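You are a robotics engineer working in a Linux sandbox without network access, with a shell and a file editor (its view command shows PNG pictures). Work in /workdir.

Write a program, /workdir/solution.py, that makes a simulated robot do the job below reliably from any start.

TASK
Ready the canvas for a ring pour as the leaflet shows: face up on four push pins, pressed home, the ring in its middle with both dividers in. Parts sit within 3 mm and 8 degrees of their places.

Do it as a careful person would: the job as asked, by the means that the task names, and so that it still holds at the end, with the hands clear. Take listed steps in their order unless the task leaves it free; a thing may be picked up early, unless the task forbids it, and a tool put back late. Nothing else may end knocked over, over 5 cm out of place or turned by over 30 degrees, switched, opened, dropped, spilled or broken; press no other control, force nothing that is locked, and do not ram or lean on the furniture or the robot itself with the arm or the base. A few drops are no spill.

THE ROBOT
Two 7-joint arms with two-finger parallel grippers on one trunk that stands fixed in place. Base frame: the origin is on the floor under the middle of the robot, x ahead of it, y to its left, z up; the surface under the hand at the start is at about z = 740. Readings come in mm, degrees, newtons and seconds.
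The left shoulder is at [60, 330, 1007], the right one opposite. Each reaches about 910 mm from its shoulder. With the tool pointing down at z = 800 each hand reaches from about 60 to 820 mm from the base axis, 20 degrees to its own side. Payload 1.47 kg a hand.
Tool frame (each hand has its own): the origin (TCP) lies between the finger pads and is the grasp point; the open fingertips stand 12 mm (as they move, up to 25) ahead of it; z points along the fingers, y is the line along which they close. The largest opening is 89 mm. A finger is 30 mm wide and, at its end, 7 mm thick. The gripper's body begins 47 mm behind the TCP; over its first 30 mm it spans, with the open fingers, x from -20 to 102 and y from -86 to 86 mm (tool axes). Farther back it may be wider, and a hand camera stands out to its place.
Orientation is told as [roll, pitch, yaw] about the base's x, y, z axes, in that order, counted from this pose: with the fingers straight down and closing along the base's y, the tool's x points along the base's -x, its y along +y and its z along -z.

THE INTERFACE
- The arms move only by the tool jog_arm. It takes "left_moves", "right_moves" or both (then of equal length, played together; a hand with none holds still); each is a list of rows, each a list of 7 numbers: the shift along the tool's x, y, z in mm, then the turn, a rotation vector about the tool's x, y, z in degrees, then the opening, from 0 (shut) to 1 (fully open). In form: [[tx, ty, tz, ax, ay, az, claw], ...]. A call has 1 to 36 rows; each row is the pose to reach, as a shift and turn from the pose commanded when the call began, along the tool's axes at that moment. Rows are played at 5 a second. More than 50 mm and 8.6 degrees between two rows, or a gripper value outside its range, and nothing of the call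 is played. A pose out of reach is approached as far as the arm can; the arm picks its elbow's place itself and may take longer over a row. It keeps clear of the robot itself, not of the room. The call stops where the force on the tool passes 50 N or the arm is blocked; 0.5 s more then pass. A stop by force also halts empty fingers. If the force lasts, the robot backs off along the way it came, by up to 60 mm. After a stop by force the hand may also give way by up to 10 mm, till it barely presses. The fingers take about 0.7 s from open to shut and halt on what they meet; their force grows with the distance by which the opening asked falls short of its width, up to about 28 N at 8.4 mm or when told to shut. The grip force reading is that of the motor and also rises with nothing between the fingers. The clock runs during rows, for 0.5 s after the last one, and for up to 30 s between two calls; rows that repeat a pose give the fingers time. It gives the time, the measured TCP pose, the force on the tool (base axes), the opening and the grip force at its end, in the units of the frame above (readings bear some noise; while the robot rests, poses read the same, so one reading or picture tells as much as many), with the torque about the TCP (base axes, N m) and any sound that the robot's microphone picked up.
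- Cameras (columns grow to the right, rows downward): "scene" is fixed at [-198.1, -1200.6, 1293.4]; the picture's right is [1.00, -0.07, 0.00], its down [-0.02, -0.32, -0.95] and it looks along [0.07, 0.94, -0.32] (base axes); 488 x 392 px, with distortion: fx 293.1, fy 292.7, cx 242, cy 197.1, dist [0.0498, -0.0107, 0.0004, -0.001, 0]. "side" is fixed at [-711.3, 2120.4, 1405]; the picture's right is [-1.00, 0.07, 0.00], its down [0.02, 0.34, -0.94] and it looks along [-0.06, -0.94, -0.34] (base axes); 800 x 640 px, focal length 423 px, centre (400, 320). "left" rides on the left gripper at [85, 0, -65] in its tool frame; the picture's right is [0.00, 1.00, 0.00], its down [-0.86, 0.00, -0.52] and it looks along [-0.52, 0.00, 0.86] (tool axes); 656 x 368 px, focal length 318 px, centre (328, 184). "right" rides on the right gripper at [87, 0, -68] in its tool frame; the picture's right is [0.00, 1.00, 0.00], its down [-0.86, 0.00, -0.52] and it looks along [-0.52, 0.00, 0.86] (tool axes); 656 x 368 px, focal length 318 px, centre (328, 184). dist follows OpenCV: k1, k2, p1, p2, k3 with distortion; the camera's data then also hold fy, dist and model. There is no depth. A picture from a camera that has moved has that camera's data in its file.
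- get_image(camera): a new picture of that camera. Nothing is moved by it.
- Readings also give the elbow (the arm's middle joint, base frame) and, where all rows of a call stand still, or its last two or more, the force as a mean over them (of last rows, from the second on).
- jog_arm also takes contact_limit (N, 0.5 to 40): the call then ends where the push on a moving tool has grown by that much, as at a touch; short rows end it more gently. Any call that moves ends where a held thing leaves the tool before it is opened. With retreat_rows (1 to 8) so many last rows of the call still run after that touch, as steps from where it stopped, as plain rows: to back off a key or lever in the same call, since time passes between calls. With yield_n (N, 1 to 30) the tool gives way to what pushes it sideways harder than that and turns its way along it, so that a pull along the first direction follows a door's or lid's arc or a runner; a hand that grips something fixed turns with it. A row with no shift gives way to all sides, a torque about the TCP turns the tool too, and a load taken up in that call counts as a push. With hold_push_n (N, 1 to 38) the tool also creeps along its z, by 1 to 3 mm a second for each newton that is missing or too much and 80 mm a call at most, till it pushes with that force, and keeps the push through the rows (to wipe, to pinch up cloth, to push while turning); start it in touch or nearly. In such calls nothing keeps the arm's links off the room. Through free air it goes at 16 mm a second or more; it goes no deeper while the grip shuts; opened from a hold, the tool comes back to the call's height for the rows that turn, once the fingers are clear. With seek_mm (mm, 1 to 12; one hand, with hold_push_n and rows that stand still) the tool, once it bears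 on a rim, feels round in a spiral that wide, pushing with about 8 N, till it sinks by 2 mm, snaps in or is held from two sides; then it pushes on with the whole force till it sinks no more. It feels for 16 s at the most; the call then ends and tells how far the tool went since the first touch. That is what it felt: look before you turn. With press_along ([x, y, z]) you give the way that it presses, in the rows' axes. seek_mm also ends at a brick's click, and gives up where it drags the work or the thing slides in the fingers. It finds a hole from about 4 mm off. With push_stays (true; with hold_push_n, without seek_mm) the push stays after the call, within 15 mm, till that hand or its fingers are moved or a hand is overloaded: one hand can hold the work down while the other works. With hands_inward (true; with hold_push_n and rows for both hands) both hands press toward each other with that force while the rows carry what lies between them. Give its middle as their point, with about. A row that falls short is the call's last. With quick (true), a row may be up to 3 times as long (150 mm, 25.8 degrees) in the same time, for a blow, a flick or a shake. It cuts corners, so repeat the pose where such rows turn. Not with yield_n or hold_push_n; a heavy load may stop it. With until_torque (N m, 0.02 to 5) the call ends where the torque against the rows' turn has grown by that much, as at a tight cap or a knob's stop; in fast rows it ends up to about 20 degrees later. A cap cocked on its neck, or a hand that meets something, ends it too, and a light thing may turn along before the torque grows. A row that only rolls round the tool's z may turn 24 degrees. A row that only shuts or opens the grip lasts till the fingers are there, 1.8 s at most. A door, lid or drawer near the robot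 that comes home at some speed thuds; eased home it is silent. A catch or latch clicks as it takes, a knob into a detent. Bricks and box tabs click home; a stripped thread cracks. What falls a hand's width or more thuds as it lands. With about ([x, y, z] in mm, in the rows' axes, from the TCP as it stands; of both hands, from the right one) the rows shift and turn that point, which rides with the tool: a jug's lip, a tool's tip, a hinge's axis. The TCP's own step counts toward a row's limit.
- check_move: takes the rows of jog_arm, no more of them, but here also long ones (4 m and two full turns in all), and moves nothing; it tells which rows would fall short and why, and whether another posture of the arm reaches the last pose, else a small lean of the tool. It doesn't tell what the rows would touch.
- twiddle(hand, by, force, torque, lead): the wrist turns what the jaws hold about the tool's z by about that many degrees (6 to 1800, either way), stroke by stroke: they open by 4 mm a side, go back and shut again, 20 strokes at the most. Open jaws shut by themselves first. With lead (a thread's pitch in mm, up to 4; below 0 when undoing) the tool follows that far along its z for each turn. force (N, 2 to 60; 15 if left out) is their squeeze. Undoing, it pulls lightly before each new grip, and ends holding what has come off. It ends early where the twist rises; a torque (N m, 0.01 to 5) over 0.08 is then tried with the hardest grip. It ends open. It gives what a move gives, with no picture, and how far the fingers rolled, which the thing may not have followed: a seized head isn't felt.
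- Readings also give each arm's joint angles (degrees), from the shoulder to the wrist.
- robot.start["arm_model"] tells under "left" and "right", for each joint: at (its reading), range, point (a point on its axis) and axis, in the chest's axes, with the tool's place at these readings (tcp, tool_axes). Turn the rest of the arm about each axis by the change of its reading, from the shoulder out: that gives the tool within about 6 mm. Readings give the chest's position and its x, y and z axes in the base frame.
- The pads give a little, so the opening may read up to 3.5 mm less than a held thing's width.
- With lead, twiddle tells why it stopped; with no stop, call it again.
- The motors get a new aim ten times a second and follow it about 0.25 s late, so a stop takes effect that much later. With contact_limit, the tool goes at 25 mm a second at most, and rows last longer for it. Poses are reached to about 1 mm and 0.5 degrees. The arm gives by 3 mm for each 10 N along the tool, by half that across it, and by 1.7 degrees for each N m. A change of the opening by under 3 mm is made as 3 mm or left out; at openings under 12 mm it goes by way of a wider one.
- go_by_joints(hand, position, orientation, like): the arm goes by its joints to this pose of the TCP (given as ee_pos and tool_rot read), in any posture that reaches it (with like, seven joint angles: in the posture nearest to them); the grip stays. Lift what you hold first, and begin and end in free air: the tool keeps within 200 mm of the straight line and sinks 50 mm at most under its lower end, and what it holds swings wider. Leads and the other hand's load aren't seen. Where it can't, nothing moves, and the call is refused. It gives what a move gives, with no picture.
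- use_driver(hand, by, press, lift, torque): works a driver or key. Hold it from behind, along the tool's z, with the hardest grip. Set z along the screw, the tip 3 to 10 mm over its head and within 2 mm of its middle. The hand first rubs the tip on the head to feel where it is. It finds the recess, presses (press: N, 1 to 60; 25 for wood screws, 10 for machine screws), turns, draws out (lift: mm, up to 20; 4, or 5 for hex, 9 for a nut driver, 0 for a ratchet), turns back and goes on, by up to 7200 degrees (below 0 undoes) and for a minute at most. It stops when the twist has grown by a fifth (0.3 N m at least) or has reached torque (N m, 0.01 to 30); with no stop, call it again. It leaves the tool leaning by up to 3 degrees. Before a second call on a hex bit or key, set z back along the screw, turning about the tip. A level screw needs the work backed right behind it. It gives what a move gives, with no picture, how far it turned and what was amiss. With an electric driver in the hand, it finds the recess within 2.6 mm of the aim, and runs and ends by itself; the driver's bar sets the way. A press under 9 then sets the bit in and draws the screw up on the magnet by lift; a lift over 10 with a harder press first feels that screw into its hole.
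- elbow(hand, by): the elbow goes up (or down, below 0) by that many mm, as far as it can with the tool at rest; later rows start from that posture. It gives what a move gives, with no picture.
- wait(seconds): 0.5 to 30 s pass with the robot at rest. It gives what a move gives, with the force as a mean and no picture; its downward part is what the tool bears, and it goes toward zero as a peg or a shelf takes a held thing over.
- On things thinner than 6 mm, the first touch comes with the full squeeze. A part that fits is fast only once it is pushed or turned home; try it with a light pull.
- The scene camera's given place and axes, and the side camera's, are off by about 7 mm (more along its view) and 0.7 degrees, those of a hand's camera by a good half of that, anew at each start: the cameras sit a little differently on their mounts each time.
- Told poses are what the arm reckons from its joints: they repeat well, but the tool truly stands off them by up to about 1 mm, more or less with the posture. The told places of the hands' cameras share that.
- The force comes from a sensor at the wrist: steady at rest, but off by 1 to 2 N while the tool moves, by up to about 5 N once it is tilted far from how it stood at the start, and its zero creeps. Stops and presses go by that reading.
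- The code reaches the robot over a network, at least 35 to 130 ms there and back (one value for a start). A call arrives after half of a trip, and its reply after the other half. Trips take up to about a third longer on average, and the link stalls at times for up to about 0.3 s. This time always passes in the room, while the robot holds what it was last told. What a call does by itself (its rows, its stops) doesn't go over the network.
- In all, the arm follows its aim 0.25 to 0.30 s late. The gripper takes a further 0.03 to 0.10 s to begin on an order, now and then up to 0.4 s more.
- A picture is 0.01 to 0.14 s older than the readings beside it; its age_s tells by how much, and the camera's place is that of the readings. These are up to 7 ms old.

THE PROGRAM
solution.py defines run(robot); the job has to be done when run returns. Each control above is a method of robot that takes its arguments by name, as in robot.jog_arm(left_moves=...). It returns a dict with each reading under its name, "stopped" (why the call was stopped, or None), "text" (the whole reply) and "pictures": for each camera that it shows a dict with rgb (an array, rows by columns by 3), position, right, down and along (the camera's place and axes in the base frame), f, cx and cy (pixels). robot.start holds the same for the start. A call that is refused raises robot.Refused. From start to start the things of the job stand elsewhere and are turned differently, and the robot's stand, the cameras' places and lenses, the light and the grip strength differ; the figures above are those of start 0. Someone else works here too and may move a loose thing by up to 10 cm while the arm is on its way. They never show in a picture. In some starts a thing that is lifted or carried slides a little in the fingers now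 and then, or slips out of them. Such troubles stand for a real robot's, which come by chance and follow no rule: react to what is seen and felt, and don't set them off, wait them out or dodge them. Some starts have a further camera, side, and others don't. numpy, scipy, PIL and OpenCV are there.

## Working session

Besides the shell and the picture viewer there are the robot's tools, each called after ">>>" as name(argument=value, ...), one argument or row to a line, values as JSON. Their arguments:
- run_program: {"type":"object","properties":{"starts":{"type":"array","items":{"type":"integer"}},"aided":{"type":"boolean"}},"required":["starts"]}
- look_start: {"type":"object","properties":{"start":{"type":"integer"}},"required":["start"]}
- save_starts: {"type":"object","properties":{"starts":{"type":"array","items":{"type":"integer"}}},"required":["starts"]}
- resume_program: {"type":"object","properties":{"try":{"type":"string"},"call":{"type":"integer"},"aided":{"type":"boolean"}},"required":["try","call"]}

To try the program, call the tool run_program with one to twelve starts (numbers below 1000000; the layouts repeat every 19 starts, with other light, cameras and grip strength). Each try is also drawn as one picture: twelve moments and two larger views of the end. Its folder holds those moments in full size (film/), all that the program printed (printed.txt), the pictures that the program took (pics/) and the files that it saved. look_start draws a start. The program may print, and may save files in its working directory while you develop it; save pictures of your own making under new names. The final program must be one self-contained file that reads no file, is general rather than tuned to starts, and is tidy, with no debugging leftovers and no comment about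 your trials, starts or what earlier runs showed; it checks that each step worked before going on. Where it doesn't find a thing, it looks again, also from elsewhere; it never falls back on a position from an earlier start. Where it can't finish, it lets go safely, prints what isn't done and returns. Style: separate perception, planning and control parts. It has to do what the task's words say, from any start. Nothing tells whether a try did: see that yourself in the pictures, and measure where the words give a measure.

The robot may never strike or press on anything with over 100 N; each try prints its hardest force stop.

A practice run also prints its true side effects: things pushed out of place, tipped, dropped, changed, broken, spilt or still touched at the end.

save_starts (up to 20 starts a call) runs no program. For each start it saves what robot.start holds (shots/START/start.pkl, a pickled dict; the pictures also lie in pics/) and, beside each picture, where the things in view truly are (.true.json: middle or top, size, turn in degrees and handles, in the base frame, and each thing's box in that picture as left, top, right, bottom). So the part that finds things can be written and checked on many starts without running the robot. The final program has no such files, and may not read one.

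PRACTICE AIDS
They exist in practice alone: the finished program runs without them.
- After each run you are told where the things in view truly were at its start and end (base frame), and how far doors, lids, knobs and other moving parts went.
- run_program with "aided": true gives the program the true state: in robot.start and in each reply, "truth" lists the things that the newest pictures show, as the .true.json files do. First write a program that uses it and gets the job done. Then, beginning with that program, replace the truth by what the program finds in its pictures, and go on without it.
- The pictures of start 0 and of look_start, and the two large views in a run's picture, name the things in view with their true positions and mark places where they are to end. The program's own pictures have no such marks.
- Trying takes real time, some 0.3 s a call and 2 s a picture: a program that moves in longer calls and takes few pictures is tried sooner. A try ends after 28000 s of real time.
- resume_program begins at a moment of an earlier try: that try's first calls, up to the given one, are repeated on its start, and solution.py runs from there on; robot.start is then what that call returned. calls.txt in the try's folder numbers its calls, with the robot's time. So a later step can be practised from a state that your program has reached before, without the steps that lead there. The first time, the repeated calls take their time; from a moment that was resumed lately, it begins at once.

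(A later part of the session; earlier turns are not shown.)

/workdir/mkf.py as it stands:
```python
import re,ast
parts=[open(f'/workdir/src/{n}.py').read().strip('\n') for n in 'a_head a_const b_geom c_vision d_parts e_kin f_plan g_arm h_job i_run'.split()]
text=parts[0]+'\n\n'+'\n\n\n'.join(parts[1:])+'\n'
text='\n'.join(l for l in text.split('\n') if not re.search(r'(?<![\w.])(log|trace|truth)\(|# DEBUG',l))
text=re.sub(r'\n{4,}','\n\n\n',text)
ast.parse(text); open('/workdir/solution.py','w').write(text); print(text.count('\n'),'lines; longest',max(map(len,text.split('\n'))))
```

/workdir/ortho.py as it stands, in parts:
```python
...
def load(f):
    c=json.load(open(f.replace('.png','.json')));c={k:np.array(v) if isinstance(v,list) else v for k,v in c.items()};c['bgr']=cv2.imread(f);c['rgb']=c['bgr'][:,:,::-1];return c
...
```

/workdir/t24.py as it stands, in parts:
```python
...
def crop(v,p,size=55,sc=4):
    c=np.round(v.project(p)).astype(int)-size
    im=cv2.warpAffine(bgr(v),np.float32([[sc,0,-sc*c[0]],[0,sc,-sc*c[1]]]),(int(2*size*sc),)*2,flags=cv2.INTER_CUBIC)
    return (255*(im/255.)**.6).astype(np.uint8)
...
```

View /workdir/v/d2.png

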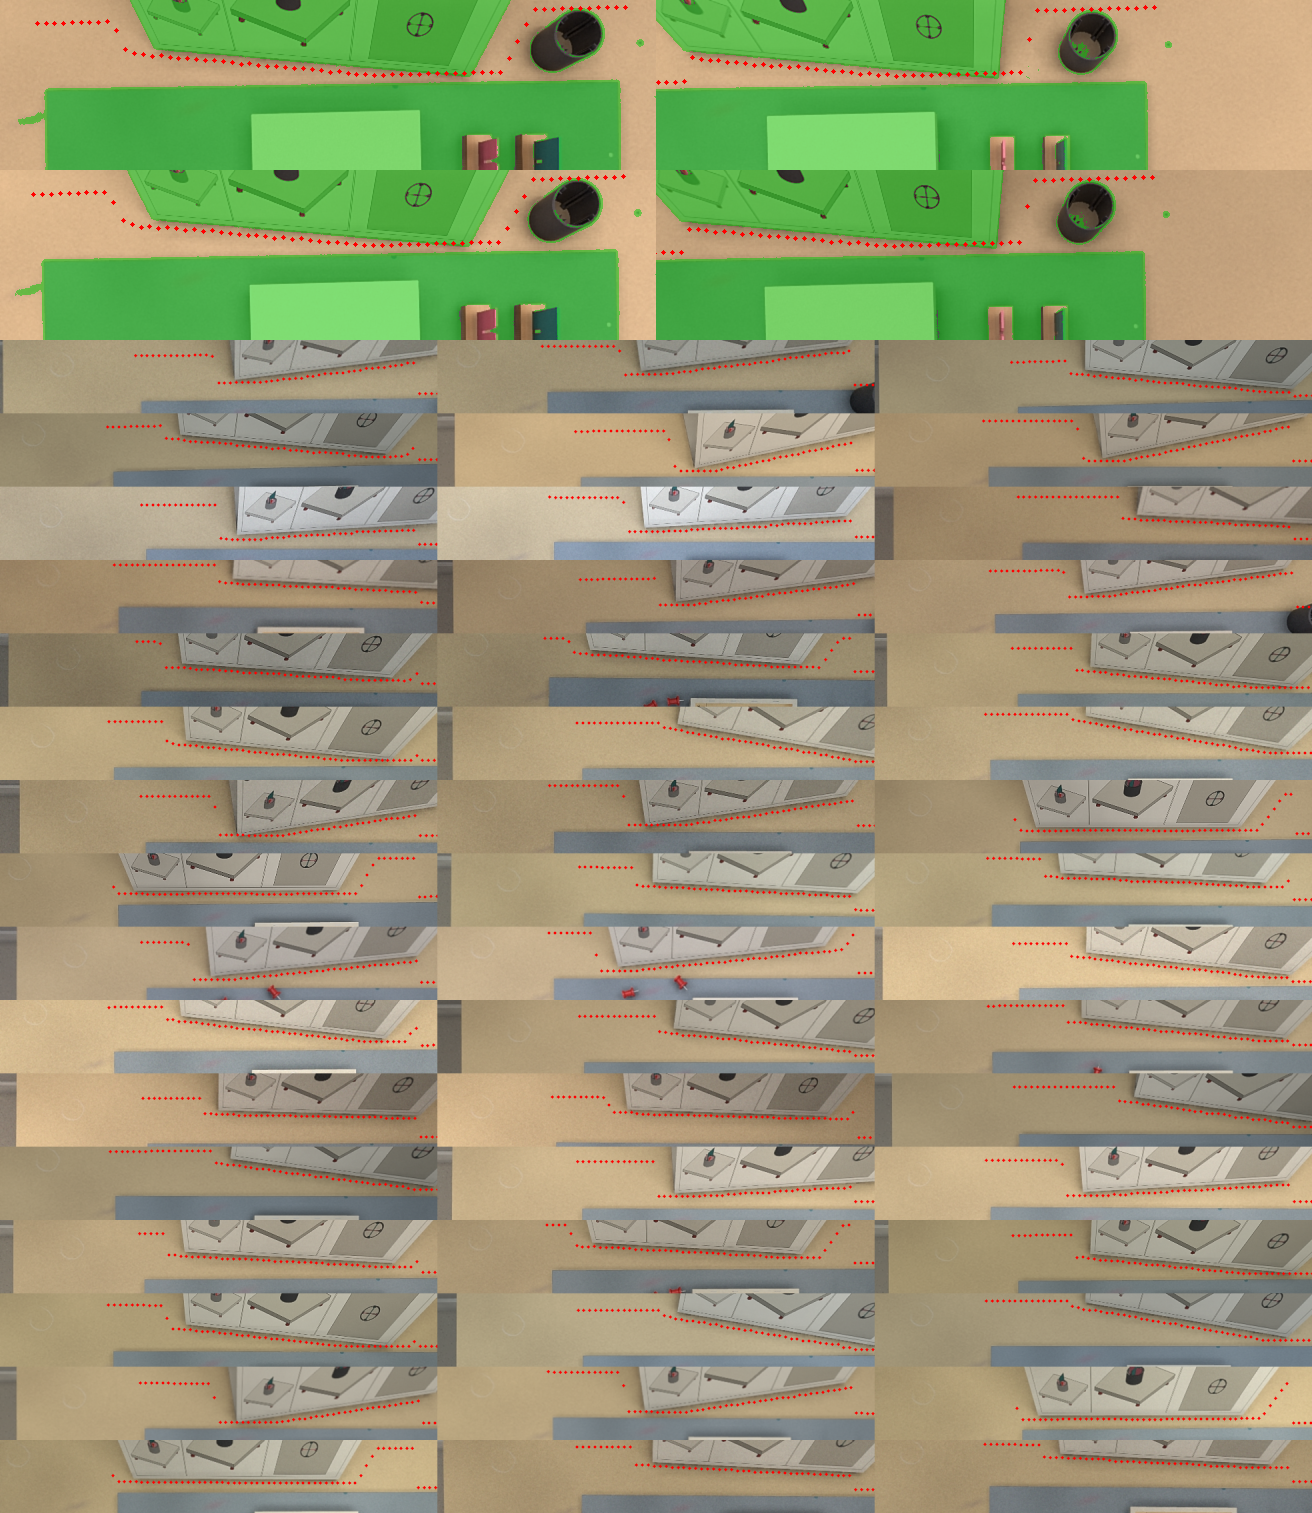

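```bash
cd /workdir && python - <<'E'
from PIL import Image
ims=[Image.open(f'start0/pics/000_{n}.png').convert('RGB') for n in ('left','right','scene')]
W=Image.new('RGB',(1312,368+784))
W.paste(ims[0],(0,0));W.paste(ims[1],(656,0));W.paste(ims[2].resize((976,784),Image.LANCZOS),(0,368))
W.save('v/s0.png')
E
ls v | grep -i leaf; cat start0/pics/000_left.json | head -40; python -c "
import json;d=json.load(open('/workdir/shots/0/pics/000_scene.true.json'));print(d.keys())"
```

```text
{"position": [338.6, 187.0, 1131.6], "right": [0.001, 1.0, -0.0009], "down": [0.8559, -0.0004, 0.5172], "along": [0.5172, -0.0013, -0.8559], "f": 317.5, "cx": 328.0, "cy": 184.0, "age_s": 0.051}dict_keys(['time_s', 'things'])
```

View /workdir/v/s0.png

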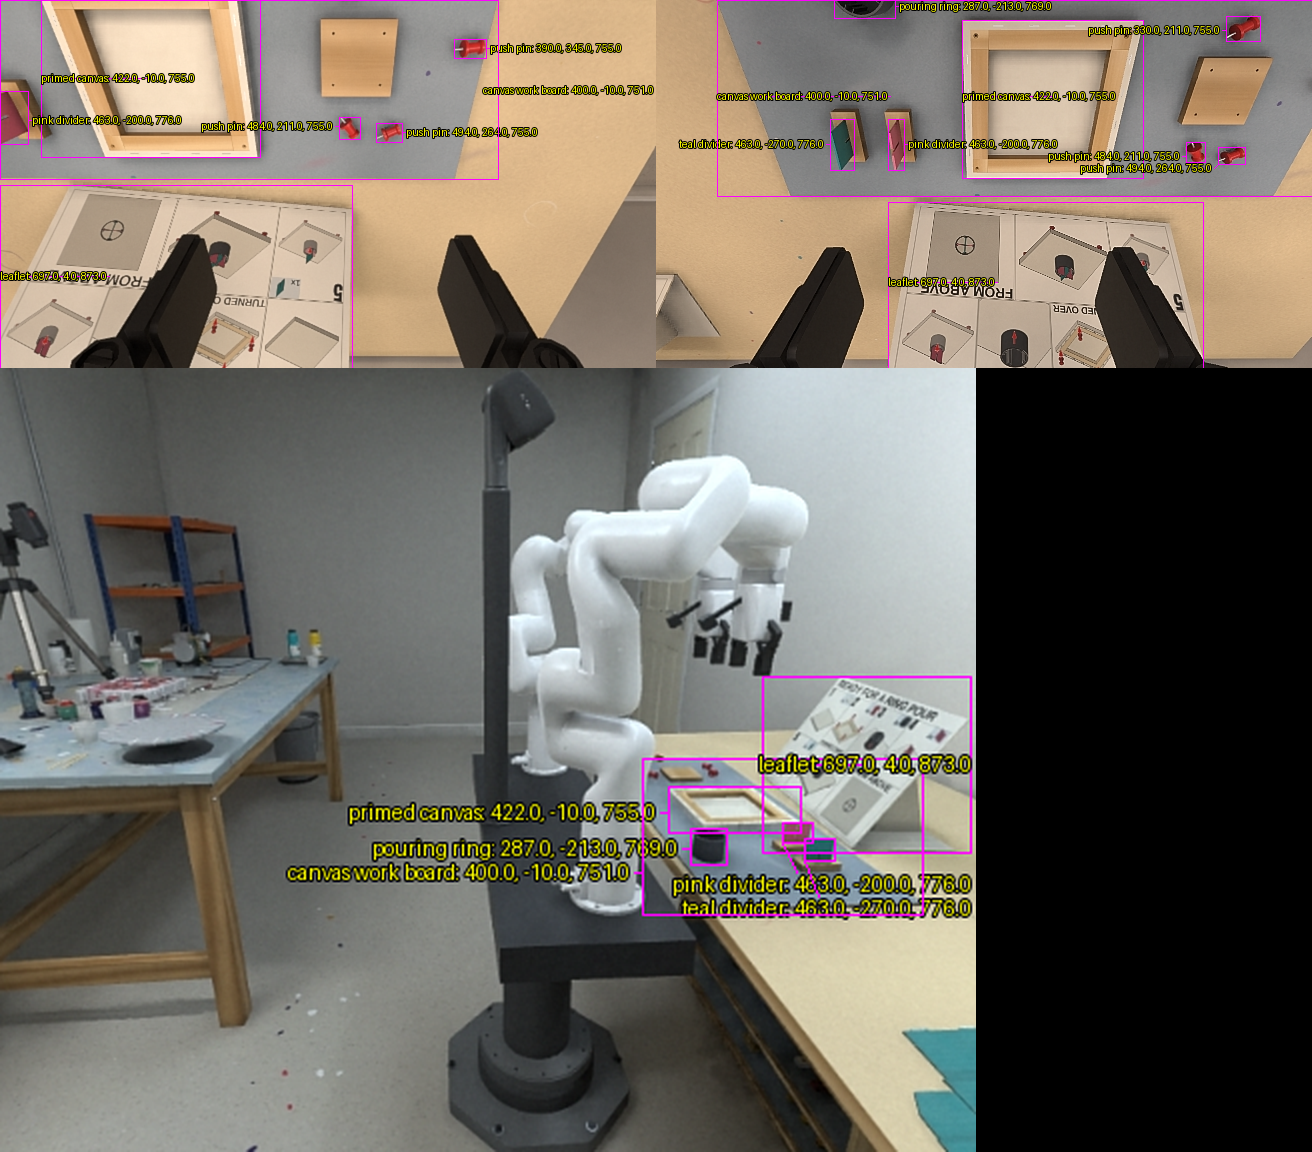

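```bash
cd /workdir && python mkf.py && python lint.py && cp solution.py final_v5.py && rm -rf src_bak9 && cp -r src src_bak9; grep -nE "DEBUG|[^.]log\(|pickle|open\(|truth|trace\(" solution.py
```

```text
2517 lines; longest 120
unused def run 2508
unused local set_down 1793 {'arm'}
undefined set()
578:    shut = False    # whether its grooves are shut at the upper end, so that it is in truth upside down
2155:            reached = int(np.argmax([np.trace(axes @ arm.axes.T) for _, axes in path]))
```

>>> run_program(
  starts=[128,129,130,131,132,133,134,135,136,137,138,139],
)

```text
start 128: the program ran to its end; ended at 904 s after 539 calls; force stops 0; side effects: none; picture: runs/055_start128/film.png
truly, at the start (base frame, mm): primed canvas middle [468.0, -75.0, 755.0], turned -89.0 degrees; pouring ring middle [592.0, -327.0, 769.0], turned -177.0 degrees; pink divider middle [510.0, -264.0, 776.0], turned 1.0 degrees; teal divider middle [511.0, -334.0, 776.0], turned 1.0 degrees; push pin middle [320.0, 146.0, 755.0], turned 93.0 degrees; push pin middle [395.0, 196.0, 755.0], turned -18.0 degrees; push pin middle [354.0, 90.0, 755.0], turned -98.0 degrees; push pin middle [506.0, 145.0, 755.0], turned -63.0 degrees; canvas work board middle [446.0, -75.0, 751.0], turned -89.0 degrees; leaflet middle [773.0, -77.0, 873.0], turned -83.0 degrees
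truly, at the end (base frame, mm): primed canvas middle [471.0, -83.0, 777.0], turned -90.0 degrees; pouring ring middle [471.0, -83.0, 809.0], turned -177.0 degrees; pink divider middle [472.0, -82.0, 818.0], turned -87.0 degrees; teal divider middle [472.0, -83.0, 818.0], turned 3.0 degrees; push pin middle [558.0, -168.0, 762.0], turned 101.0 degrees; push pin middle [384.0, 3.0, 762.0], turned 79.0 degrees; push pin middle [385.0, -170.0, 762.0], turned 103.0 degrees; teal mailer left inner wall middle [435.0, -731.0, 741.0], turned to 0.0 degrees (shut 90.0, open 0.0); teal mailer left wall top middle [435.0, -765.0, 741.0], turned to 0.0 degrees (shut 90.0, open 0.0); teal mailer left outer wall middle [435.0, -800.0, 741.0], turned to -0.0 degrees (shut 90.0, open 0.0); teal mailer left front ear middle [349.0, -810.0, 741.0], turned to -0.0 degrees (shut 90.0, open 0.0)
truly, parts that move: teal mailer left inner wall turns from 90 (shut) to 0 (open) degrees: 0 at the start, 0 to 0 on the way, 0 at the end; teal mailer left outer wall turns from 90 (shut) to 0 (open) degrees: -0 at the start, -0 to -0 on the way, -0 at the end; teal mailer left front ear turns from 90 (shut) to 0 (open) degrees: -0 at the start, -0 to -0 on the way, -0 at the end; teal mailer left wall top turns from 90 (shut) to 0 (open) degrees: 0 at the start, 0 to 0 on the way, 0 at the end

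start 129: the program ran to its end; ended at 914 s after 587 calls; force stops 0; side effects: none; picture: runs/055_start129/film.png
truly, at the start (base frame, mm): primed canvas middle [461.0, 85.0, 755.0], turned -90.0 degrees; pouring ring middle [350.0, -194.0, 769.0], turned -120.0 degrees; pink divider middle [501.0, -105.0, 776.0], turned 0.0 degrees; teal divider middle [500.0, -175.0, 776.0], turned 0.0 degrees; push pin middle [574.0, 308.0, 755.0], turned -48.0 degrees; push pin middle [588.0, 231.0, 755.0], turned 74.0 degrees; canvas work board middle [439.0, 85.0, 751.0], turned -90.0 degrees; leaflet middle [763.0, 84.0, 873.0], turned -95.0 degrees
truly, at the end (base frame, mm): primed canvas middle [455.0, 78.0, 777.0], turned -90.0 degrees; pouring ring middle [455.0, 78.0, 809.0], turned -91.0 degrees; pink divider middle [455.0, 77.0, 818.0], turned -91.0 degrees; teal divider middle [455.0, 78.0, 818.0], turned -1.0 degrees; push pin middle [370.0, 165.0, 762.0], turned 105.0 degrees; push pin middle [368.0, -7.0, 762.0], turned 79.0 degrees; teal mailer left inner wall middle [435.0, -581.0, 741.0], turned to 0.0 degrees (shut 90.0, open 0.0); teal mailer left wall top middle [435.0, -615.0, 741.0], turned to 0.0 degrees (shut 90.0, open 0.0); teal mailer left outer wall middle [435.0, -650.0, 741.0], turned to -0.0 degrees (shut 90.0, open 0.0)
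truly, parts that move: teal mailer left inner wall turns from 90 (shut) to 0 (open) degrees: 0 at the start, 0 to 0 on the way, 0 at the end; teal mailer left wall top turns from 90 (shut) to 0 (open) degrees: 0 at the start, 0 to 0 on the way, 0 at the end; teal mailer left outer wall turns from 90 (shut) to 0 (open) degrees: -0 at the start, -0 to -0 on the way, -0 at the end; teal mailer left front ear turns from 90 (shut) to 0 (open) degrees: -0 at the start, -0 to -0 on the way, -0 at the end

start 130: the program ran to its end; ended at 899 s after 577 calls; force stops 0; side effects: none; picture: runs/055_start130/film.png
truly, at the start (base frame, mm): primed canvas middle [472.0, -60.0, 755.0], turned -90.0 degrees; pouring ring middle [438.0, -242.0, 769.0], turned 8.0 degrees; pink divider middle [513.0, -250.0, 776.0], turned 0.0 degrees; teal divider middle [513.0, -320.0, 776.0], turned 0.0 degrees; push pin middle [537.0, 67.0, 755.0], turned 14.0 degrees; push pin middle [573.0, 93.0, 755.0], turned 25.0 degrees; push pin middle [334.0, 22.0, 755.0], turned -144.0 degrees; canvas work board middle [450.0, -60.0, 751.0], turned -90.0 degrees; leaflet middle [749.0, -147.0, 873.0], turned -95.0 degrees
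truly, at the end (base frame, mm): primed canvas middle [467.0, -58.0, 777.0], turned -89.0 degrees; pouring ring middle [467.0, -58.0, 809.0], turned 0.0 degrees; pink divider middle [467.0, -58.0, 818.0], turned -90.0 degrees; teal divider middle [467.0, -59.0, 818.0], turned 0.0 degrees; push pin middle [382.0, -145.0, 762.0], turned 80.0 degrees; teal mailer left inner wall middle [435.0, -731.0, 741.0], turned to 0.0 degrees (shut 90.0, open 0.0); teal mailer left wall top middle [435.0, -765.0, 741.0], turned to 0.0 degrees (shut 90.0, open 0.0); teal mailer left outer wall middle [435.0, -800.0, 741.0], turned to -0.0 degrees (shut 90.0, open 0.0)
truly, parts that move: teal mailer left inner wall turns from 90 (shut) to 0 (open) degrees: 0 at the start, 0 to 0 on the way, 0 at the end; teal mailer left wall top turns from 90 (shut) to 0 (open) degrees: 0 at the start, 0 to 0 on the way, 0 at the end; teal mailer left outer wall turns from 90 (shut) to 0 (open) degrees: -0 at the start, -0 to -0 on the way, -0 at the end

start 131: the program ran to its end; ended at 1017 s after 626 calls; force stops 0; side effects: none; picture: runs/055_start131/film.png
truly, at the start (base frame, mm): primed canvas middle [422.0, -10.0, 755.0], turned -90.0 degrees; pouring ring middle [369.0, -309.0, 769.0], turned -33.0 degrees; pink divider middle [463.0, -200.0, 776.0], turned 0.0 degrees; teal divider middle [463.0, -270.0, 776.0], turned 0.0 degrees; push pin middle [257.0, 181.0, 755.0], turned 105.0 degrees; push pin middle [329.0, 154.0, 755.0], turned -168.0 degrees; push pin middle [280.0, 41.0, 755.0], turned 129.0 degrees; push pin middle [337.0, 250.0, 755.0], turned 13.0 degrees; canvas work board middle [400.0, -10.0, 751.0], turned -90.0 degrees;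 leaflet middle [708.0, -21.0, 873.0], turned -86.0 degrees
truly, at the end (base frame, mm): primed canvas middle [412.0, -16.0, 778.0], turned -91.0 degrees; pouring ring middle [411.0, -15.0, 810.0], turned -1.0 degrees; pink divider middle [411.0, -16.0, 818.0], turned -91.0 degrees; teal divider middle [411.0, -16.0, 818.0], turned -1.0 degrees; push pin middle [327.0, 72.0, 763.0], turned 76.0 degrees; push pin middle [499.0, 69.0, 762.0], turned 100.0 degrees; push pin middle [324.0, -101.0, 762.0], turned -35.0 degrees; push pin middle [496.0, -103.0, 762.0], turned 124.0 degrees; teal mailer left inner wall middle [385.0, -681.0, 741.0], turned to 0.0 degrees (shut 90.0, open 0.0); teal mailer left wall top middle [385.0, -715.0, 741.0], turned to 0.0 degrees (shut 90.0, open 0.0); teal mailer left outer wall middle [385.0, -750.0, 741.0], turned to -0.0 degrees (shut 90.0, open 0.0)
truly, parts that move: teal mailer left inner wall turns from 90 (shut) to 0 (open) degrees: 0 at the start, 0 to 0 on the way, 0 at the end; teal mailer left wall top turns from 90 (shut) to 0 (open) degrees: 0 at the start, 0 to 0 on the way, 0 at the end; teal mailer left outer wall turns from 90 (shut) to 0 (open) degrees: -0 at the start, -0 to -0 on the way, -0 at the end

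start 132: the program ran to its end; ended at 893 s after 570 calls; force stops 0; side effects: none; picture: runs/055_start132/film.png
truly, at the start (base frame, mm): primed canvas middle [472.0, 90.0, 755.0], turned -90.0 degrees; pouring ring middle [570.0, -240.0, 769.0], turned -54.0 degrees; pink divider middle [513.0, -100.0, 776.0], turned 0.0 degrees; teal divider middle [513.0, -170.0, 776.0], turned 0.0 degrees; push pin middle [533.0, 398.0, 755.0], turned 85.0 degrees; push pin middle [557.0, 272.0, 755.0], turned 12.0 degrees; push pin middle [328.0, 219.0, 755.0], turned 163.0 degrees; push pin middle [570.0, 219.0, 755.0], turned 27.0 degrees; canvas work board middle [450.0, 90.0, 751.0], turned -90.0 degrees; leaflet middle [756.0, 174.0, 873.0], turned -93.0 degrees
truly, at the end (base frame, mm): primed canvas middle [471.0, 82.0, 777.0], turned -90.0 degrees; pouring ring middle [471.0, 82.0, 809.0], turned -89.0 degrees; pink divider middle [472.0, 82.0, 818.0], turned -89.0 degrees; teal divider middle [472.0, 82.0, 818.0], turned 1.0 degrees; push pin middle [385.0, -5.0, 762.0], turned -171.0 degrees; teal mailer left inner wall middle [435.0, -581.0, 741.0], turned to 0.0 degrees (shut 90.0, open 0.0); teal mailer left wall top middle [435.0, -615.0, 741.0], turned to 0.0 degrees (shut 90.0, open 0.0); teal mailer left outer wall middle [435.0, -650.0, 741.0], turned to -0.0 degrees (shut 90.0, open 0.0)
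truly, parts that move: teal mailer left inner wall turns from 90 (shut) to 0 (open) degrees: 0 at the start, 0 to 0 on the way, 0 at the end; teal mailer left wall top turns from 90 (shut) to 0 (open) degrees: 0 at the start, 0 to 0 on the way, 0 at the end; teal mailer left outer wall turns from 90 (shut) to 0 (open) degrees: -0 at the start, -0 to -0 on the way, -0 at the end; teal mailer left back ear turns from 90 (shut) to 0 (open) degrees: 0 at the start, 0 to 0 on the way, 0 at the end; teal mailer left lid wing turns from 90 (shut) to 0 (open) degrees: 0 at the start, 0 to 0 on the way, 0 at the end; teal mailer left front ear turns from 90 (shut) to 0 (open) degrees: -0 at the start, -0 to -0 on the way, -0 at the end

start 133: the program ran to its end; ended at 878 s after 545 calls; force stops 0; side effects: none; picture: runs/055_start133/film.png
truly, at the start (base frame, mm): primed canvas middle [422.0, -10.0, 755.0], turned -90.0 degrees; pouring ring middle [287.0, -213.0, 769.0], turned 61.0 degrees; pink divider middle [463.0, -200.0, 776.0], turned 0.0 degrees; teal divider middle [463.0, -270.0, 776.0], turned 0.0 degrees; push pin middle [330.0, 211.0, 755.0], turned -171.0 degrees; push pin middle [494.0, 264.0, 755.0], turned 45.0 degrees; push pin middle [483.0, 211.0, 755.0], turned -32.0 degrees; push pin middle [390.0, 345.0, 755.0], turned 27.0 degrees; canvas work board middle [400.0, -10.0, 751.0], turned -90.0 degrees; leaflet middle [697.0, 4.0, 873.0], turned -96.0 degrees
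truly, at the end (base frame, mm): primed canvas middle [418.0, -16.0, 777.0], turned -91.0 degrees; pouring ring middle [418.0, -17.0, 809.0], turned 89.0 degrees; pink divider middle [418.0, -18.0, 818.0], turned -91.0 degrees; teal divider middle [418.0, -17.0, 818.0], turned -1.0 degrees; push pin middle [503.0, -103.0, 762.0], turned 102.0 degrees; push pin middle [331.0, -101.0, 762.0], turned 79.0 degrees; teal mailer left inner wall middle [385.0, -681.0, 741.0], turned to 0.0 degrees (shut 90.0, open 0.0); teal mailer left wall top middle [385.0, -715.0, 741.0], turned to 0.0 degrees (shut 90.0, open 0.0); teal mailer left outer wall middle [385.0, -750.0, 741.0], turned to -0.0 degrees (shut 90.0, open 0.0)
truly, parts that move: teal mailer left inner wall turns from 90 (shut) to 0 (open) degrees: 0 at the start, 0 to 0 on the way, 0 at the end; teal mailer left outer wall turns from 90 (shut) to 0 (open) degrees: -0 at the start, -0 to -0 on the way, -0 at the end; teal mailer left wall top turns from 90 (shut) to 0 (open) degrees: 0 at the start, 0 to 0 on the way, 0 at the end

start 134: the program ran to its end; ended at 916 s after 575 calls; force stops 0; side effects: none; picture: runs/055_start134/film.png
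truly, at the start (base frame, mm): primed canvas middle [472.0, 90.0, 755.0], turned -90.0 degrees; pouring ring middle [340.0, -152.0, 769.0], turned -13.0 degrees; pink divider middle [513.0, -100.0, 776.0], turned 0.0 degrees; teal divider middle [513.0, -170.0, 776.0], turned 0.0 degrees; push pin middle [471.0, -40.0, 755.0], turned 115.0 degrees; push pin middle [382.0, 414.0, 755.0], turned -150.0 degrees; canvas work board middle [450.0, 90.0, 751.0], turned -90.0 degrees; leaflet middle [766.0, 52.0, 873.0], turned -100.0 degrees
truly, at the end (base frame, mm): primed canvas middle [469.0, 85.0, 777.0], turned -90.0 degrees; pouring ring middle [469.0, 85.0, 809.0], turned 3.0 degrees; pink divider middle [469.0, 85.0, 818.0], turned -87.0 degrees; teal divider middle [468.0, 84.0, 818.0], turned 3.0 degrees; push pin middle [383.0, -2.0, 762.0], turned 78.0 degrees; teal mailer left inner wall middle [435.0, -581.0, 741.0], turned to 0.0 degrees (shut 90.0, open 0.0); teal mailer left wall top middle [435.0, -615.0, 741.0], turned to 0.0 degrees (shut 90.0, open 0.0); teal mailer left outer wall middle [435.0, -650.0, 741.0], turned to -0.0 degrees (shut 90.0, open 0.0)
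truly, parts that move: teal mailer left inner wall turns from 90 (shut) to 0 (open) degrees: 0 at the start, 0 to 0 on the way, 0 at the end; teal mailer left wall top turns from 90 (shut) to 0 (open) degrees: 0 at the start, 0 to 0 on the way, 0 at the end; teal mailer left outer wall turns from 90 (shut) to 0 (open) degrees: -0 at the start, -0 to -0 on the way, -0 at the end; teal mailer left front ear turns from 90 (shut) to 0 (open) degrees: -0 at the start, -0 to -0 on the way, -0 at the end

start 135: the program ran to its end; ended at 875 s after 543 calls; force stops 0; side effects: none; picture: runs/055_start135/film.png
truly, at the start (base frame, mm): primed canvas middle [472.0, 40.0, 755.0], turned -90.0 degrees; pouring ring middle [364.0, -225.0, 769.0], turned 98.0 degrees; pink divider middle [513.0, -150.0, 776.0], turned 0.0 degrees; teal divider middle [513.0, -220.0, 776.0], turned 0.0 degrees; push pin middle [535.0, 197.0, 755.0], turned 20.0 degrees; push pin middle [433.0, 385.0, 755.0], turned 95.0 degrees; push pin middle [294.0, 116.0, 755.0], turned 167.0 degrees; push pin middle [340.0, 59.0, 755.0], turned -112.0 degrees; canvas work board middle [450.0, 40.0, 751.0], turned -90.0 degrees; leaflet middle [757.0, 36.0, 873.0], turned -81.0 degrees
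truly, at the end (base frame, mm): primed canvas middle [467.0, 34.0, 777.0], turned -90.0 degrees; pouring ring middle [466.0, 34.0, 809.0], turned 88.0 degrees; pink divider middle [466.0, 34.0, 818.0], turned -92.0 degrees; teal divider middle [466.0, 34.0, 818.0], turned -2.0 degrees; push pin middle [380.0, -52.0, 762.0], turned 77.0 degrees; push pin middle [381.0, 120.0, 762.0], turned 86.0 degrees; push pin middle [553.0, 119.0, 762.0], turned -58.0 degrees; push pin middle [552.0, -53.0, 762.0], turned 62.0 degrees; teal mailer left inner wall middle [435.0, -631.0, 741.0], turned to 0.0 degrees (shut 90.0, open 0.0); teal mailer left wall top middle [435.0, -665.0, 741.0], turned to 0.0 degrees (shut 90.0, open 0.0); teal mailer left outer wall middle [435.0, -700.0, 741.0], turned to -0.0 degrees (shut 90.0, open 0.0)
truly, parts that move: teal mailer left inner wall turns from 90 (shut) to 0 (open) degrees: 0 at the start, 0 to 0 on the way, 0 at the end; teal mailer left wall top turns from 90 (shut) to 0 (open) degrees: 0 at the start, 0 to 0 on the way, 0 at the end; teal mailer left outer wall turns from 90 (shut) to 0 (open) degrees: -0 at the start, -0 to -0 on the way, -0 at the end

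start 136: the program ran to its end; ended at 926 s after 586 calls; force stops 0; side effects: none; picture: runs/055_start136/film.png
truly, at the start (base frame, mm): primed canvas middle [465.0, -21.0, 755.0], turned -89.0 degrees; pouring ring middle [459.0, -337.0, 769.0], turned -6.0 degrees; pink divider middle [507.0, -211.0, 776.0], turned 1.0 degrees; teal divider middle [508.0, -281.0, 776.0], turned 1.0 degrees; push pin middle [351.0, 307.0, 755.0], turned 118.0 degrees; push pin middle [388.0, 200.0, 755.0], turned -148.0 degrees; push pin middle [453.0, 330.0, 755.0], turned 37.0 degrees; push pin middle [445.0, 286.0, 755.0], turned 62.0 degrees; canvas work board middle [443.0, -22.0, 751.0], turned -89.0 degrees; leaflet middle [733.0, 117.0, 873.0], turned -90.0 degrees
truly, at the end (base frame, mm): primed canvas middle [456.0, -29.0, 777.0], turned -90.0 degrees; pouring ring middle [455.0, -29.0, 809.0], turned 1.0 degrees; pink divider middle [456.0, -29.0, 818.0], turned -89.0 degrees; teal divider middle [456.0, -30.0, 818.0], turned 1.0 degrees; push pin middle [370.0, 57.0, 762.0], turned 16.0 degrees; push pin middle [543.0, -115.0, 762.0], turned 122.0 degrees; push pin middle [542.0, 58.0, 762.0], turned 75.0 degrees; push pin middle [370.0, -115.0, 762.0], turned 110.0 degrees; teal mailer left inner wall middle [435.0, -631.0, 741.0], turned to 0.0 degrees (shut 90.0, open 0.0); teal mailer left wall top middle [435.0, -665.0, 741.0], turned to 0.0 degrees (shut 90.0, open 0.0); teal mailer left outer wall middle [435.0, -700.0, 741.0], turned to -0.0 degrees (shut 90.0, open 0.0); teal mailer left front ear middle [348.0, -710.0, 741.0], turned to -0.0 degrees (shut 90.0, open 0.0); teal mailer left back ear middle [522.0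, -710.0, 741.0], turned to 0.0 degrees (shut 90.0, open 0.0)
truly, parts that move: teal mailer left inner wall turns from 90 (shut) to 0 (open) degrees: 0 at the start, 0 to 0 on the way, 0 at the end; teal mailer left wall top turns from 90 (shut) to 0 (open) degrees: 0 at the start, 0 to 0 on the way, 0 at the end; teal mailer left outer wall turns from 90 (shut) to 0 (open) degrees: -0 at the start, -0 to -0 on the way, -0 at the end; teal mailer left front ear turns from 90 (shut) to 0 (open) degrees: -0 at the start, -0 to -0 on the way, -0 at the end; teal mailer left back ear turns from 90 (shut) to 0 (open) degrees: 0 at the start, 0 to 0 on the way, 0 at the end; teal mailer left lid wing turns from 90 (shut) to 0 (open) degrees: 0 at the start, 0 to 0 on the way, 0 at the end

start 137: the program ran to its end; ended at 822 s after 523 calls; force stops 0; side effects: none; picture: runs/055_start137/film.png
truly, at the start (base frame, mm): primed canvas middle [465.0, 82.0, 755.0], turned -91.0 degrees; pouring ring middle [324.0, -160.0, 769.0], turned -170.0 degrees; pink divider middle [504.0, -109.0, 776.0], turned -1.0 degrees; teal divider middle [503.0, -179.0, 776.0], turned -1.0 degrees; push pin middle [320.0, 47.0, 755.0], turned -107.0 degrees; push pin middle [496.0, 407.0, 755.0], turned -154.0 degrees; push pin middle [327.0, 107.0, 755.0], turned 109.0 degrees; canvas work board middle [443.0, 82.0, 751.0], turned -91.0 degrees
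truly, at the end (base frame, mm): primed canvas middle [461.0, 75.0, 777.0], turned -91.0 degrees; pouring ring middle [462.0, 75.0, 809.0], turned -180.0 degrees; pink divider middle [463.0, 75.0, 818.0], turned -90.0 degrees; teal divider middle [462.0, 75.0, 818.0], turned 0.0 degrees; push pin middle [374.0, -10.0, 762.0], turned 97.0 degrees; teal mailer left inner wall middle [435.0, -581.0, 741.0], turned to 0.0 degrees (shut 90.0, open 0.0); teal mailer left wall top middle [435.0, -615.0, 741.0], turned to 0.0 degrees (shut 90.0, open 0.0); teal mailer left outer wall middle [435.0, -650.0, 741.0], turned to -0.0 degrees (shut 90.0, open 0.0); teal mailer left front ear middle [348.0, -660.0, 741.0], turned to -0.0 degrees (shut 90.0, open 0.0)
truly, parts that move: teal mailer left inner wall turns from 90 (shut) to 0 (open) degrees: 0 at the start, 0 to 0 on the way, 0 at the end; teal mailer left wall top turns from 90 (shut) to 0 (open) degrees: 0 at the start, 0 to 0 on the way, 0 at the end; teal mailer left outer wall turns from 90 (shut) to 0 (open) degrees: -0 at the start, -0 to -0 on the way, -0 at the end; teal mailer left front ear turns from 90 (shut) to 0 (open) degrees: -0 at the start, -0 to -0 on the way, -0 at the end

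start 138: the program ran to its end; ended at 958 s after 636 calls; force stops 0; side effects: none; picture: runs/055_start138/film.png
truly, at the start (base frame, mm): primed canvas middle [472.0, -60.0, 755.0], turned -90.0 degrees; pouring ring middle [433.0, -279.0, 769.0], turned -152.0 degrees; pink divider middle [513.0, -250.0, 776.0], turned 0.0 degrees; teal divider middle [513.0, -320.0, 776.0], turned 0.0 degrees; push pin middle [603.0, 62.0, 755.0], turned -30.0 degrees; push pin middle [475.0, 273.0, 755.0], turned 117.0 degrees; push pin middle [468.0, 98.0, 755.0], turned 83.0 degrees; push pin middle [586.0, 163.0, 755.0], turned 173.0 degrees; canvas work board middle [450.0, -60.0, 751.0], turned -90.0 degrees; leaflet middle [758.0, -10.0, 873.0], turned -84.0 degrees
truly, at the end (base frame, mm): primed canvas middle [476.0, -68.0, 777.0], turned -90.0 degrees; pouring ring middle [476.0, -68.0, 809.0], turned 179.0 degrees; pink divider middle [476.0, -68.0, 818.0], turned -91.0 degrees; teal divider middle [477.0, -68.0, 818.0], turned -1.0 degrees; push pin middle [561.0, -154.0, 762.0], turned 79.0 degrees; push pin middle [390.0, 19.0, 762.0], turned 81.0 degrees; push pin middle [562.0, 18.0, 762.0], turned 79.0 degrees; push pin middle [389.0, -153.0, 762.0], turned 111.0 degrees; teal mailer left inner wall middle [435.0, -731.0, 741.0], turned to 0.0 degrees (shut 90.0, open 0.0); teal mailer left wall top middle [435.0, -765.0, 741.0], turned to 0.0 degrees (shut 90.0, open 0.0); teal mailer left outer wall middle [435.0, -800.0, 741.0], turned to -0.0 degrees (shut 90.0, open 0.0)
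truly, parts that move: teal mailer left inner wall turns from 90 (shut) to 0 (open) degrees: 0 at the start, 0 to 0 on the way, 0 at the end; teal mailer left wall top turns from 90 (shut) to 0 (open) degrees: 0 at the start, 0 to 0 on the way, 0 at the end; teal mailer left outer wall turns from 90 (shut) to 0 (open) degrees: -0 at the start, -0 to -0 on the way, -0 at the end; teal mailer left front ear turns from 90 (shut) to 0 (open) degrees: -0 at the start, -0 to -0 on the way, -0 at the end

start 139: the program ran to its end; ended at 850 s after 546 calls; force stops 0; side effects: none; picture: runs/055_start139/film.png
truly, at the start (base frame, mm): primed canvas middle [516.0, -128.0, 755.0], turned -89.0 degrees; pouring ring middle [558.0, -478.0, 769.0], turned -179.0 degrees; pink divider middle [559.0, -317.0, 776.0], turned 1.0 degrees; teal divider middle [560.0, -387.0, 776.0], turned 1.0 degrees; push pin middle [589.0, 187.0, 755.0], turned 90.0 degrees; push pin middle [502.0, 190.0, 755.0], turned 115.0 degrees; push pin middle [367.0, 22.0, 755.0], turned -139.0 degrees; push pin middle [380.0, 87.0, 755.0], turned -127.0 degrees; canvas work board middle [494.0, -128.0, 751.0], turned -89.0 degrees
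truly, at the end (base frame, mm): primed canvas middle [512.0, -135.0, 778.0], turned -89.0 degrees; pouring ring middle [513.0, -135.0, 810.0], turned -178.0 degrees; pink divider middle [513.0, -135.0, 818.0], turned -88.0 degrees; teal divider middle [513.0, -135.0, 818.0], turned 2.0 degrees; push pin middle [600.0, -220.0, 762.0], turned 105.0 degrees; push pin middle [427.0, -223.0, 762.0], turned 80.0 degrees; teal mailer left inner wall middle [485.0, -781.0, 741.0], turned to 0.0 degrees (shut 90.0, open 0.0); teal mailer left wall top middle [485.0, -815.0, 741.0], turned to 0.0 degrees (shut 90.0, open 0.0); teal mailer left front ear middle [399.0, -860.0, 741.0], turned to -0.0 degrees (shut 90.0, open 0.0); teal mailer left outer wall middle [485.0, -850.0, 741.0], turned to -0.0 degrees (shut 90.0, open 0.0)
truly, parts that move: teal mailer left inner wall turns from 90 (shut) to 0 (open) degrees: 0 at the start, 0 to 0 on the way, 0 at the end; teal mailer left wall top turns from 90 (shut) to 0 (open) degrees: 0 at the start, 0 to 0 on the way, 0 at the end; teal mailer left front ear turns from 90 (shut) to 0 (open) degrees: -0 at the start, -0 to -0 on the way, -0 at the end; teal mailer left outer wall turns from 90 (shut) to 0 (open) degrees: -0 at the start, -0 to -0 on the way, -0 at the end; teal mailer left back ear turns from 90 (shut) to 0 (open) degrees: 0 at the start, 0 to 0 on the way, 0 at the end; teal mailer left lid wing turns from 90 (shut) to 0 (open) degrees: 0 at the start, 0 to 0 on the way, 0 at the end
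```

```bash
cd /workdir && python - <<'E'
import glob
from PIL import Image, ImageDraw
W=Image.new('RGB',(4*330,3*300))
for i,d in enumerate(sorted(glob.glob('runs/055_*'))):
    f=sorted(glob.glob(d+'/pics/*_right.png'),key=lambda f:int(f.split('/')[-1].split('_')[0]))[-2]
    im=Image.open(f).convert('RGB').crop((163,34,493,334)); ImageDraw.Draw(im).text((4,4),d[-3:],fill='red'); W.paste(im,((i%4)*330,(i//4)*300))
W.save('v/end055.png')
E
cat runs/055_*/printed.txt | wc -c; cmp solution.py final_v5.py && echo same
```

```text
0
same
```

View /workdir/v/end055.png

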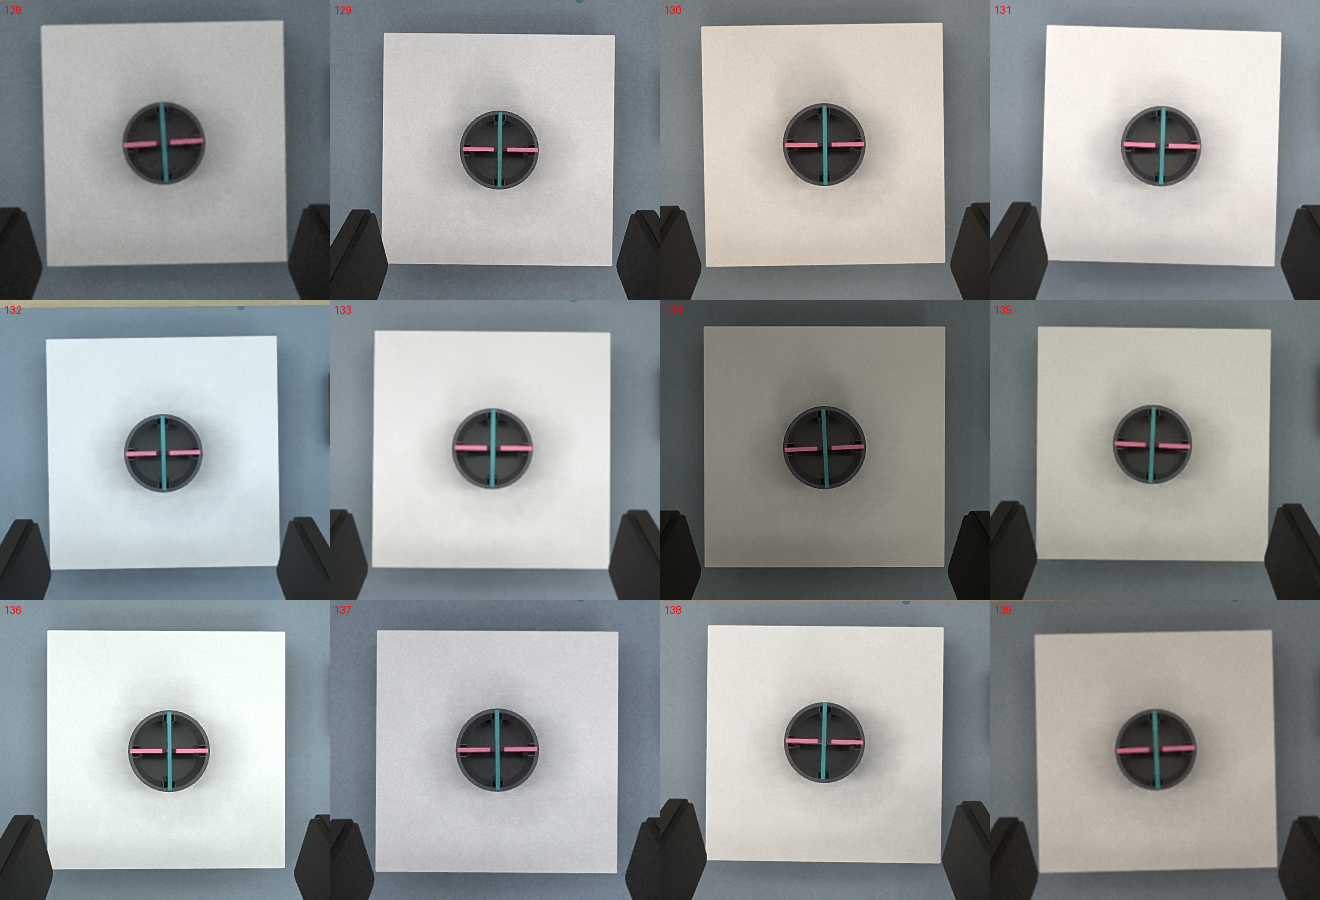

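View /workdir/runs/055_start131/film.png

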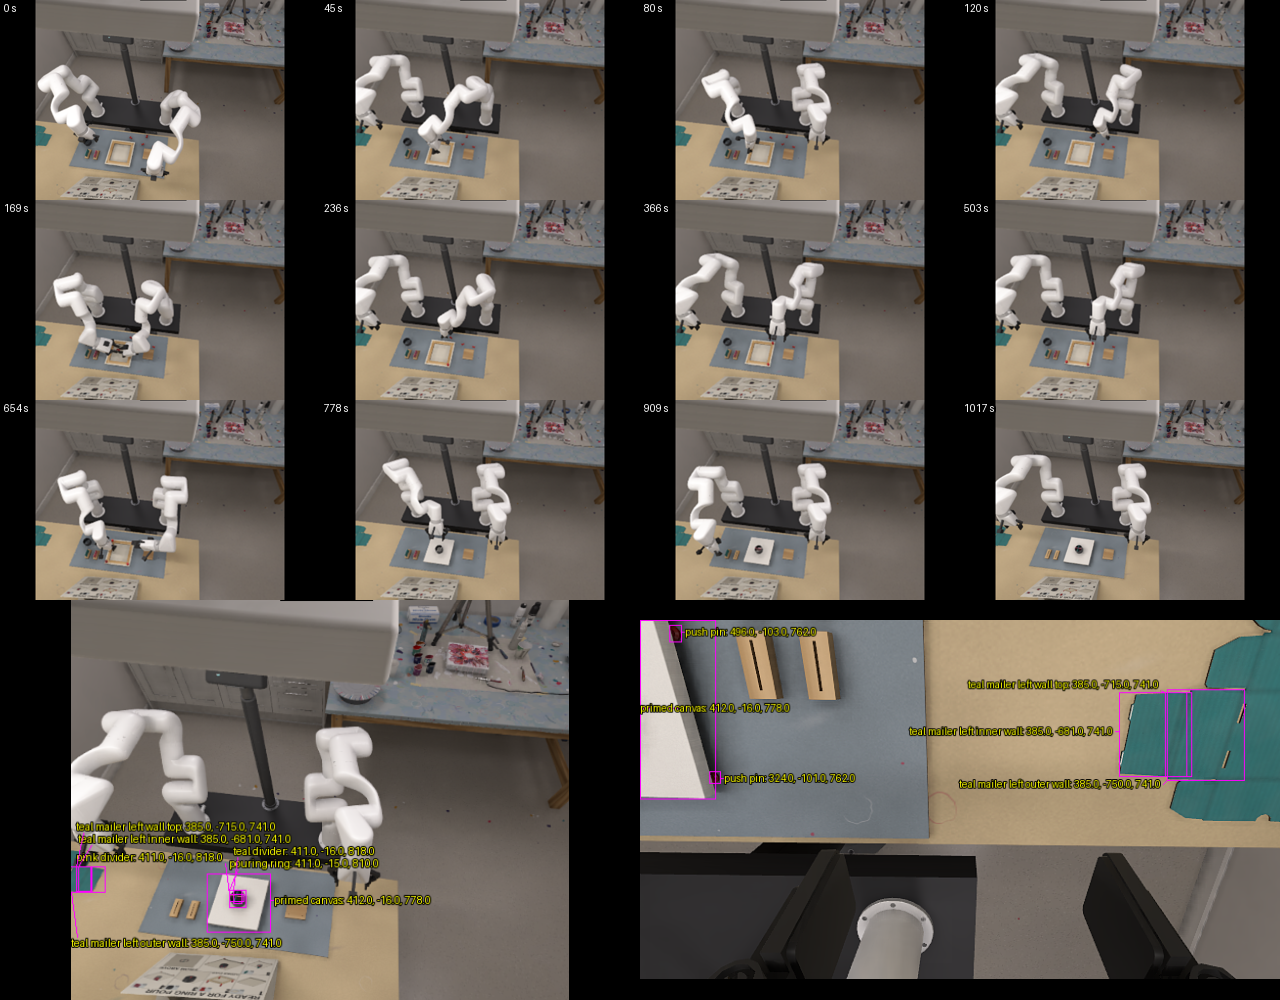

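```bash
cd /workdir && cmp solution.py final_v5.py && echo identical && python lint.py; python -c "import ast;ast.parse(open('solution.py').read());print('parses')"; wc -l solution.py; grep -n "open(\|pickle\|truth\|imwrite\|np.load" solution.py | head
```

```text
identical
unused def run 2508
unused local set_down 1793 {'arm'}
undefined set()
parses
2517 solution.py
578:    shut = False    # whether its grooves are shut at the upper end, so that it is in truth upside down
```

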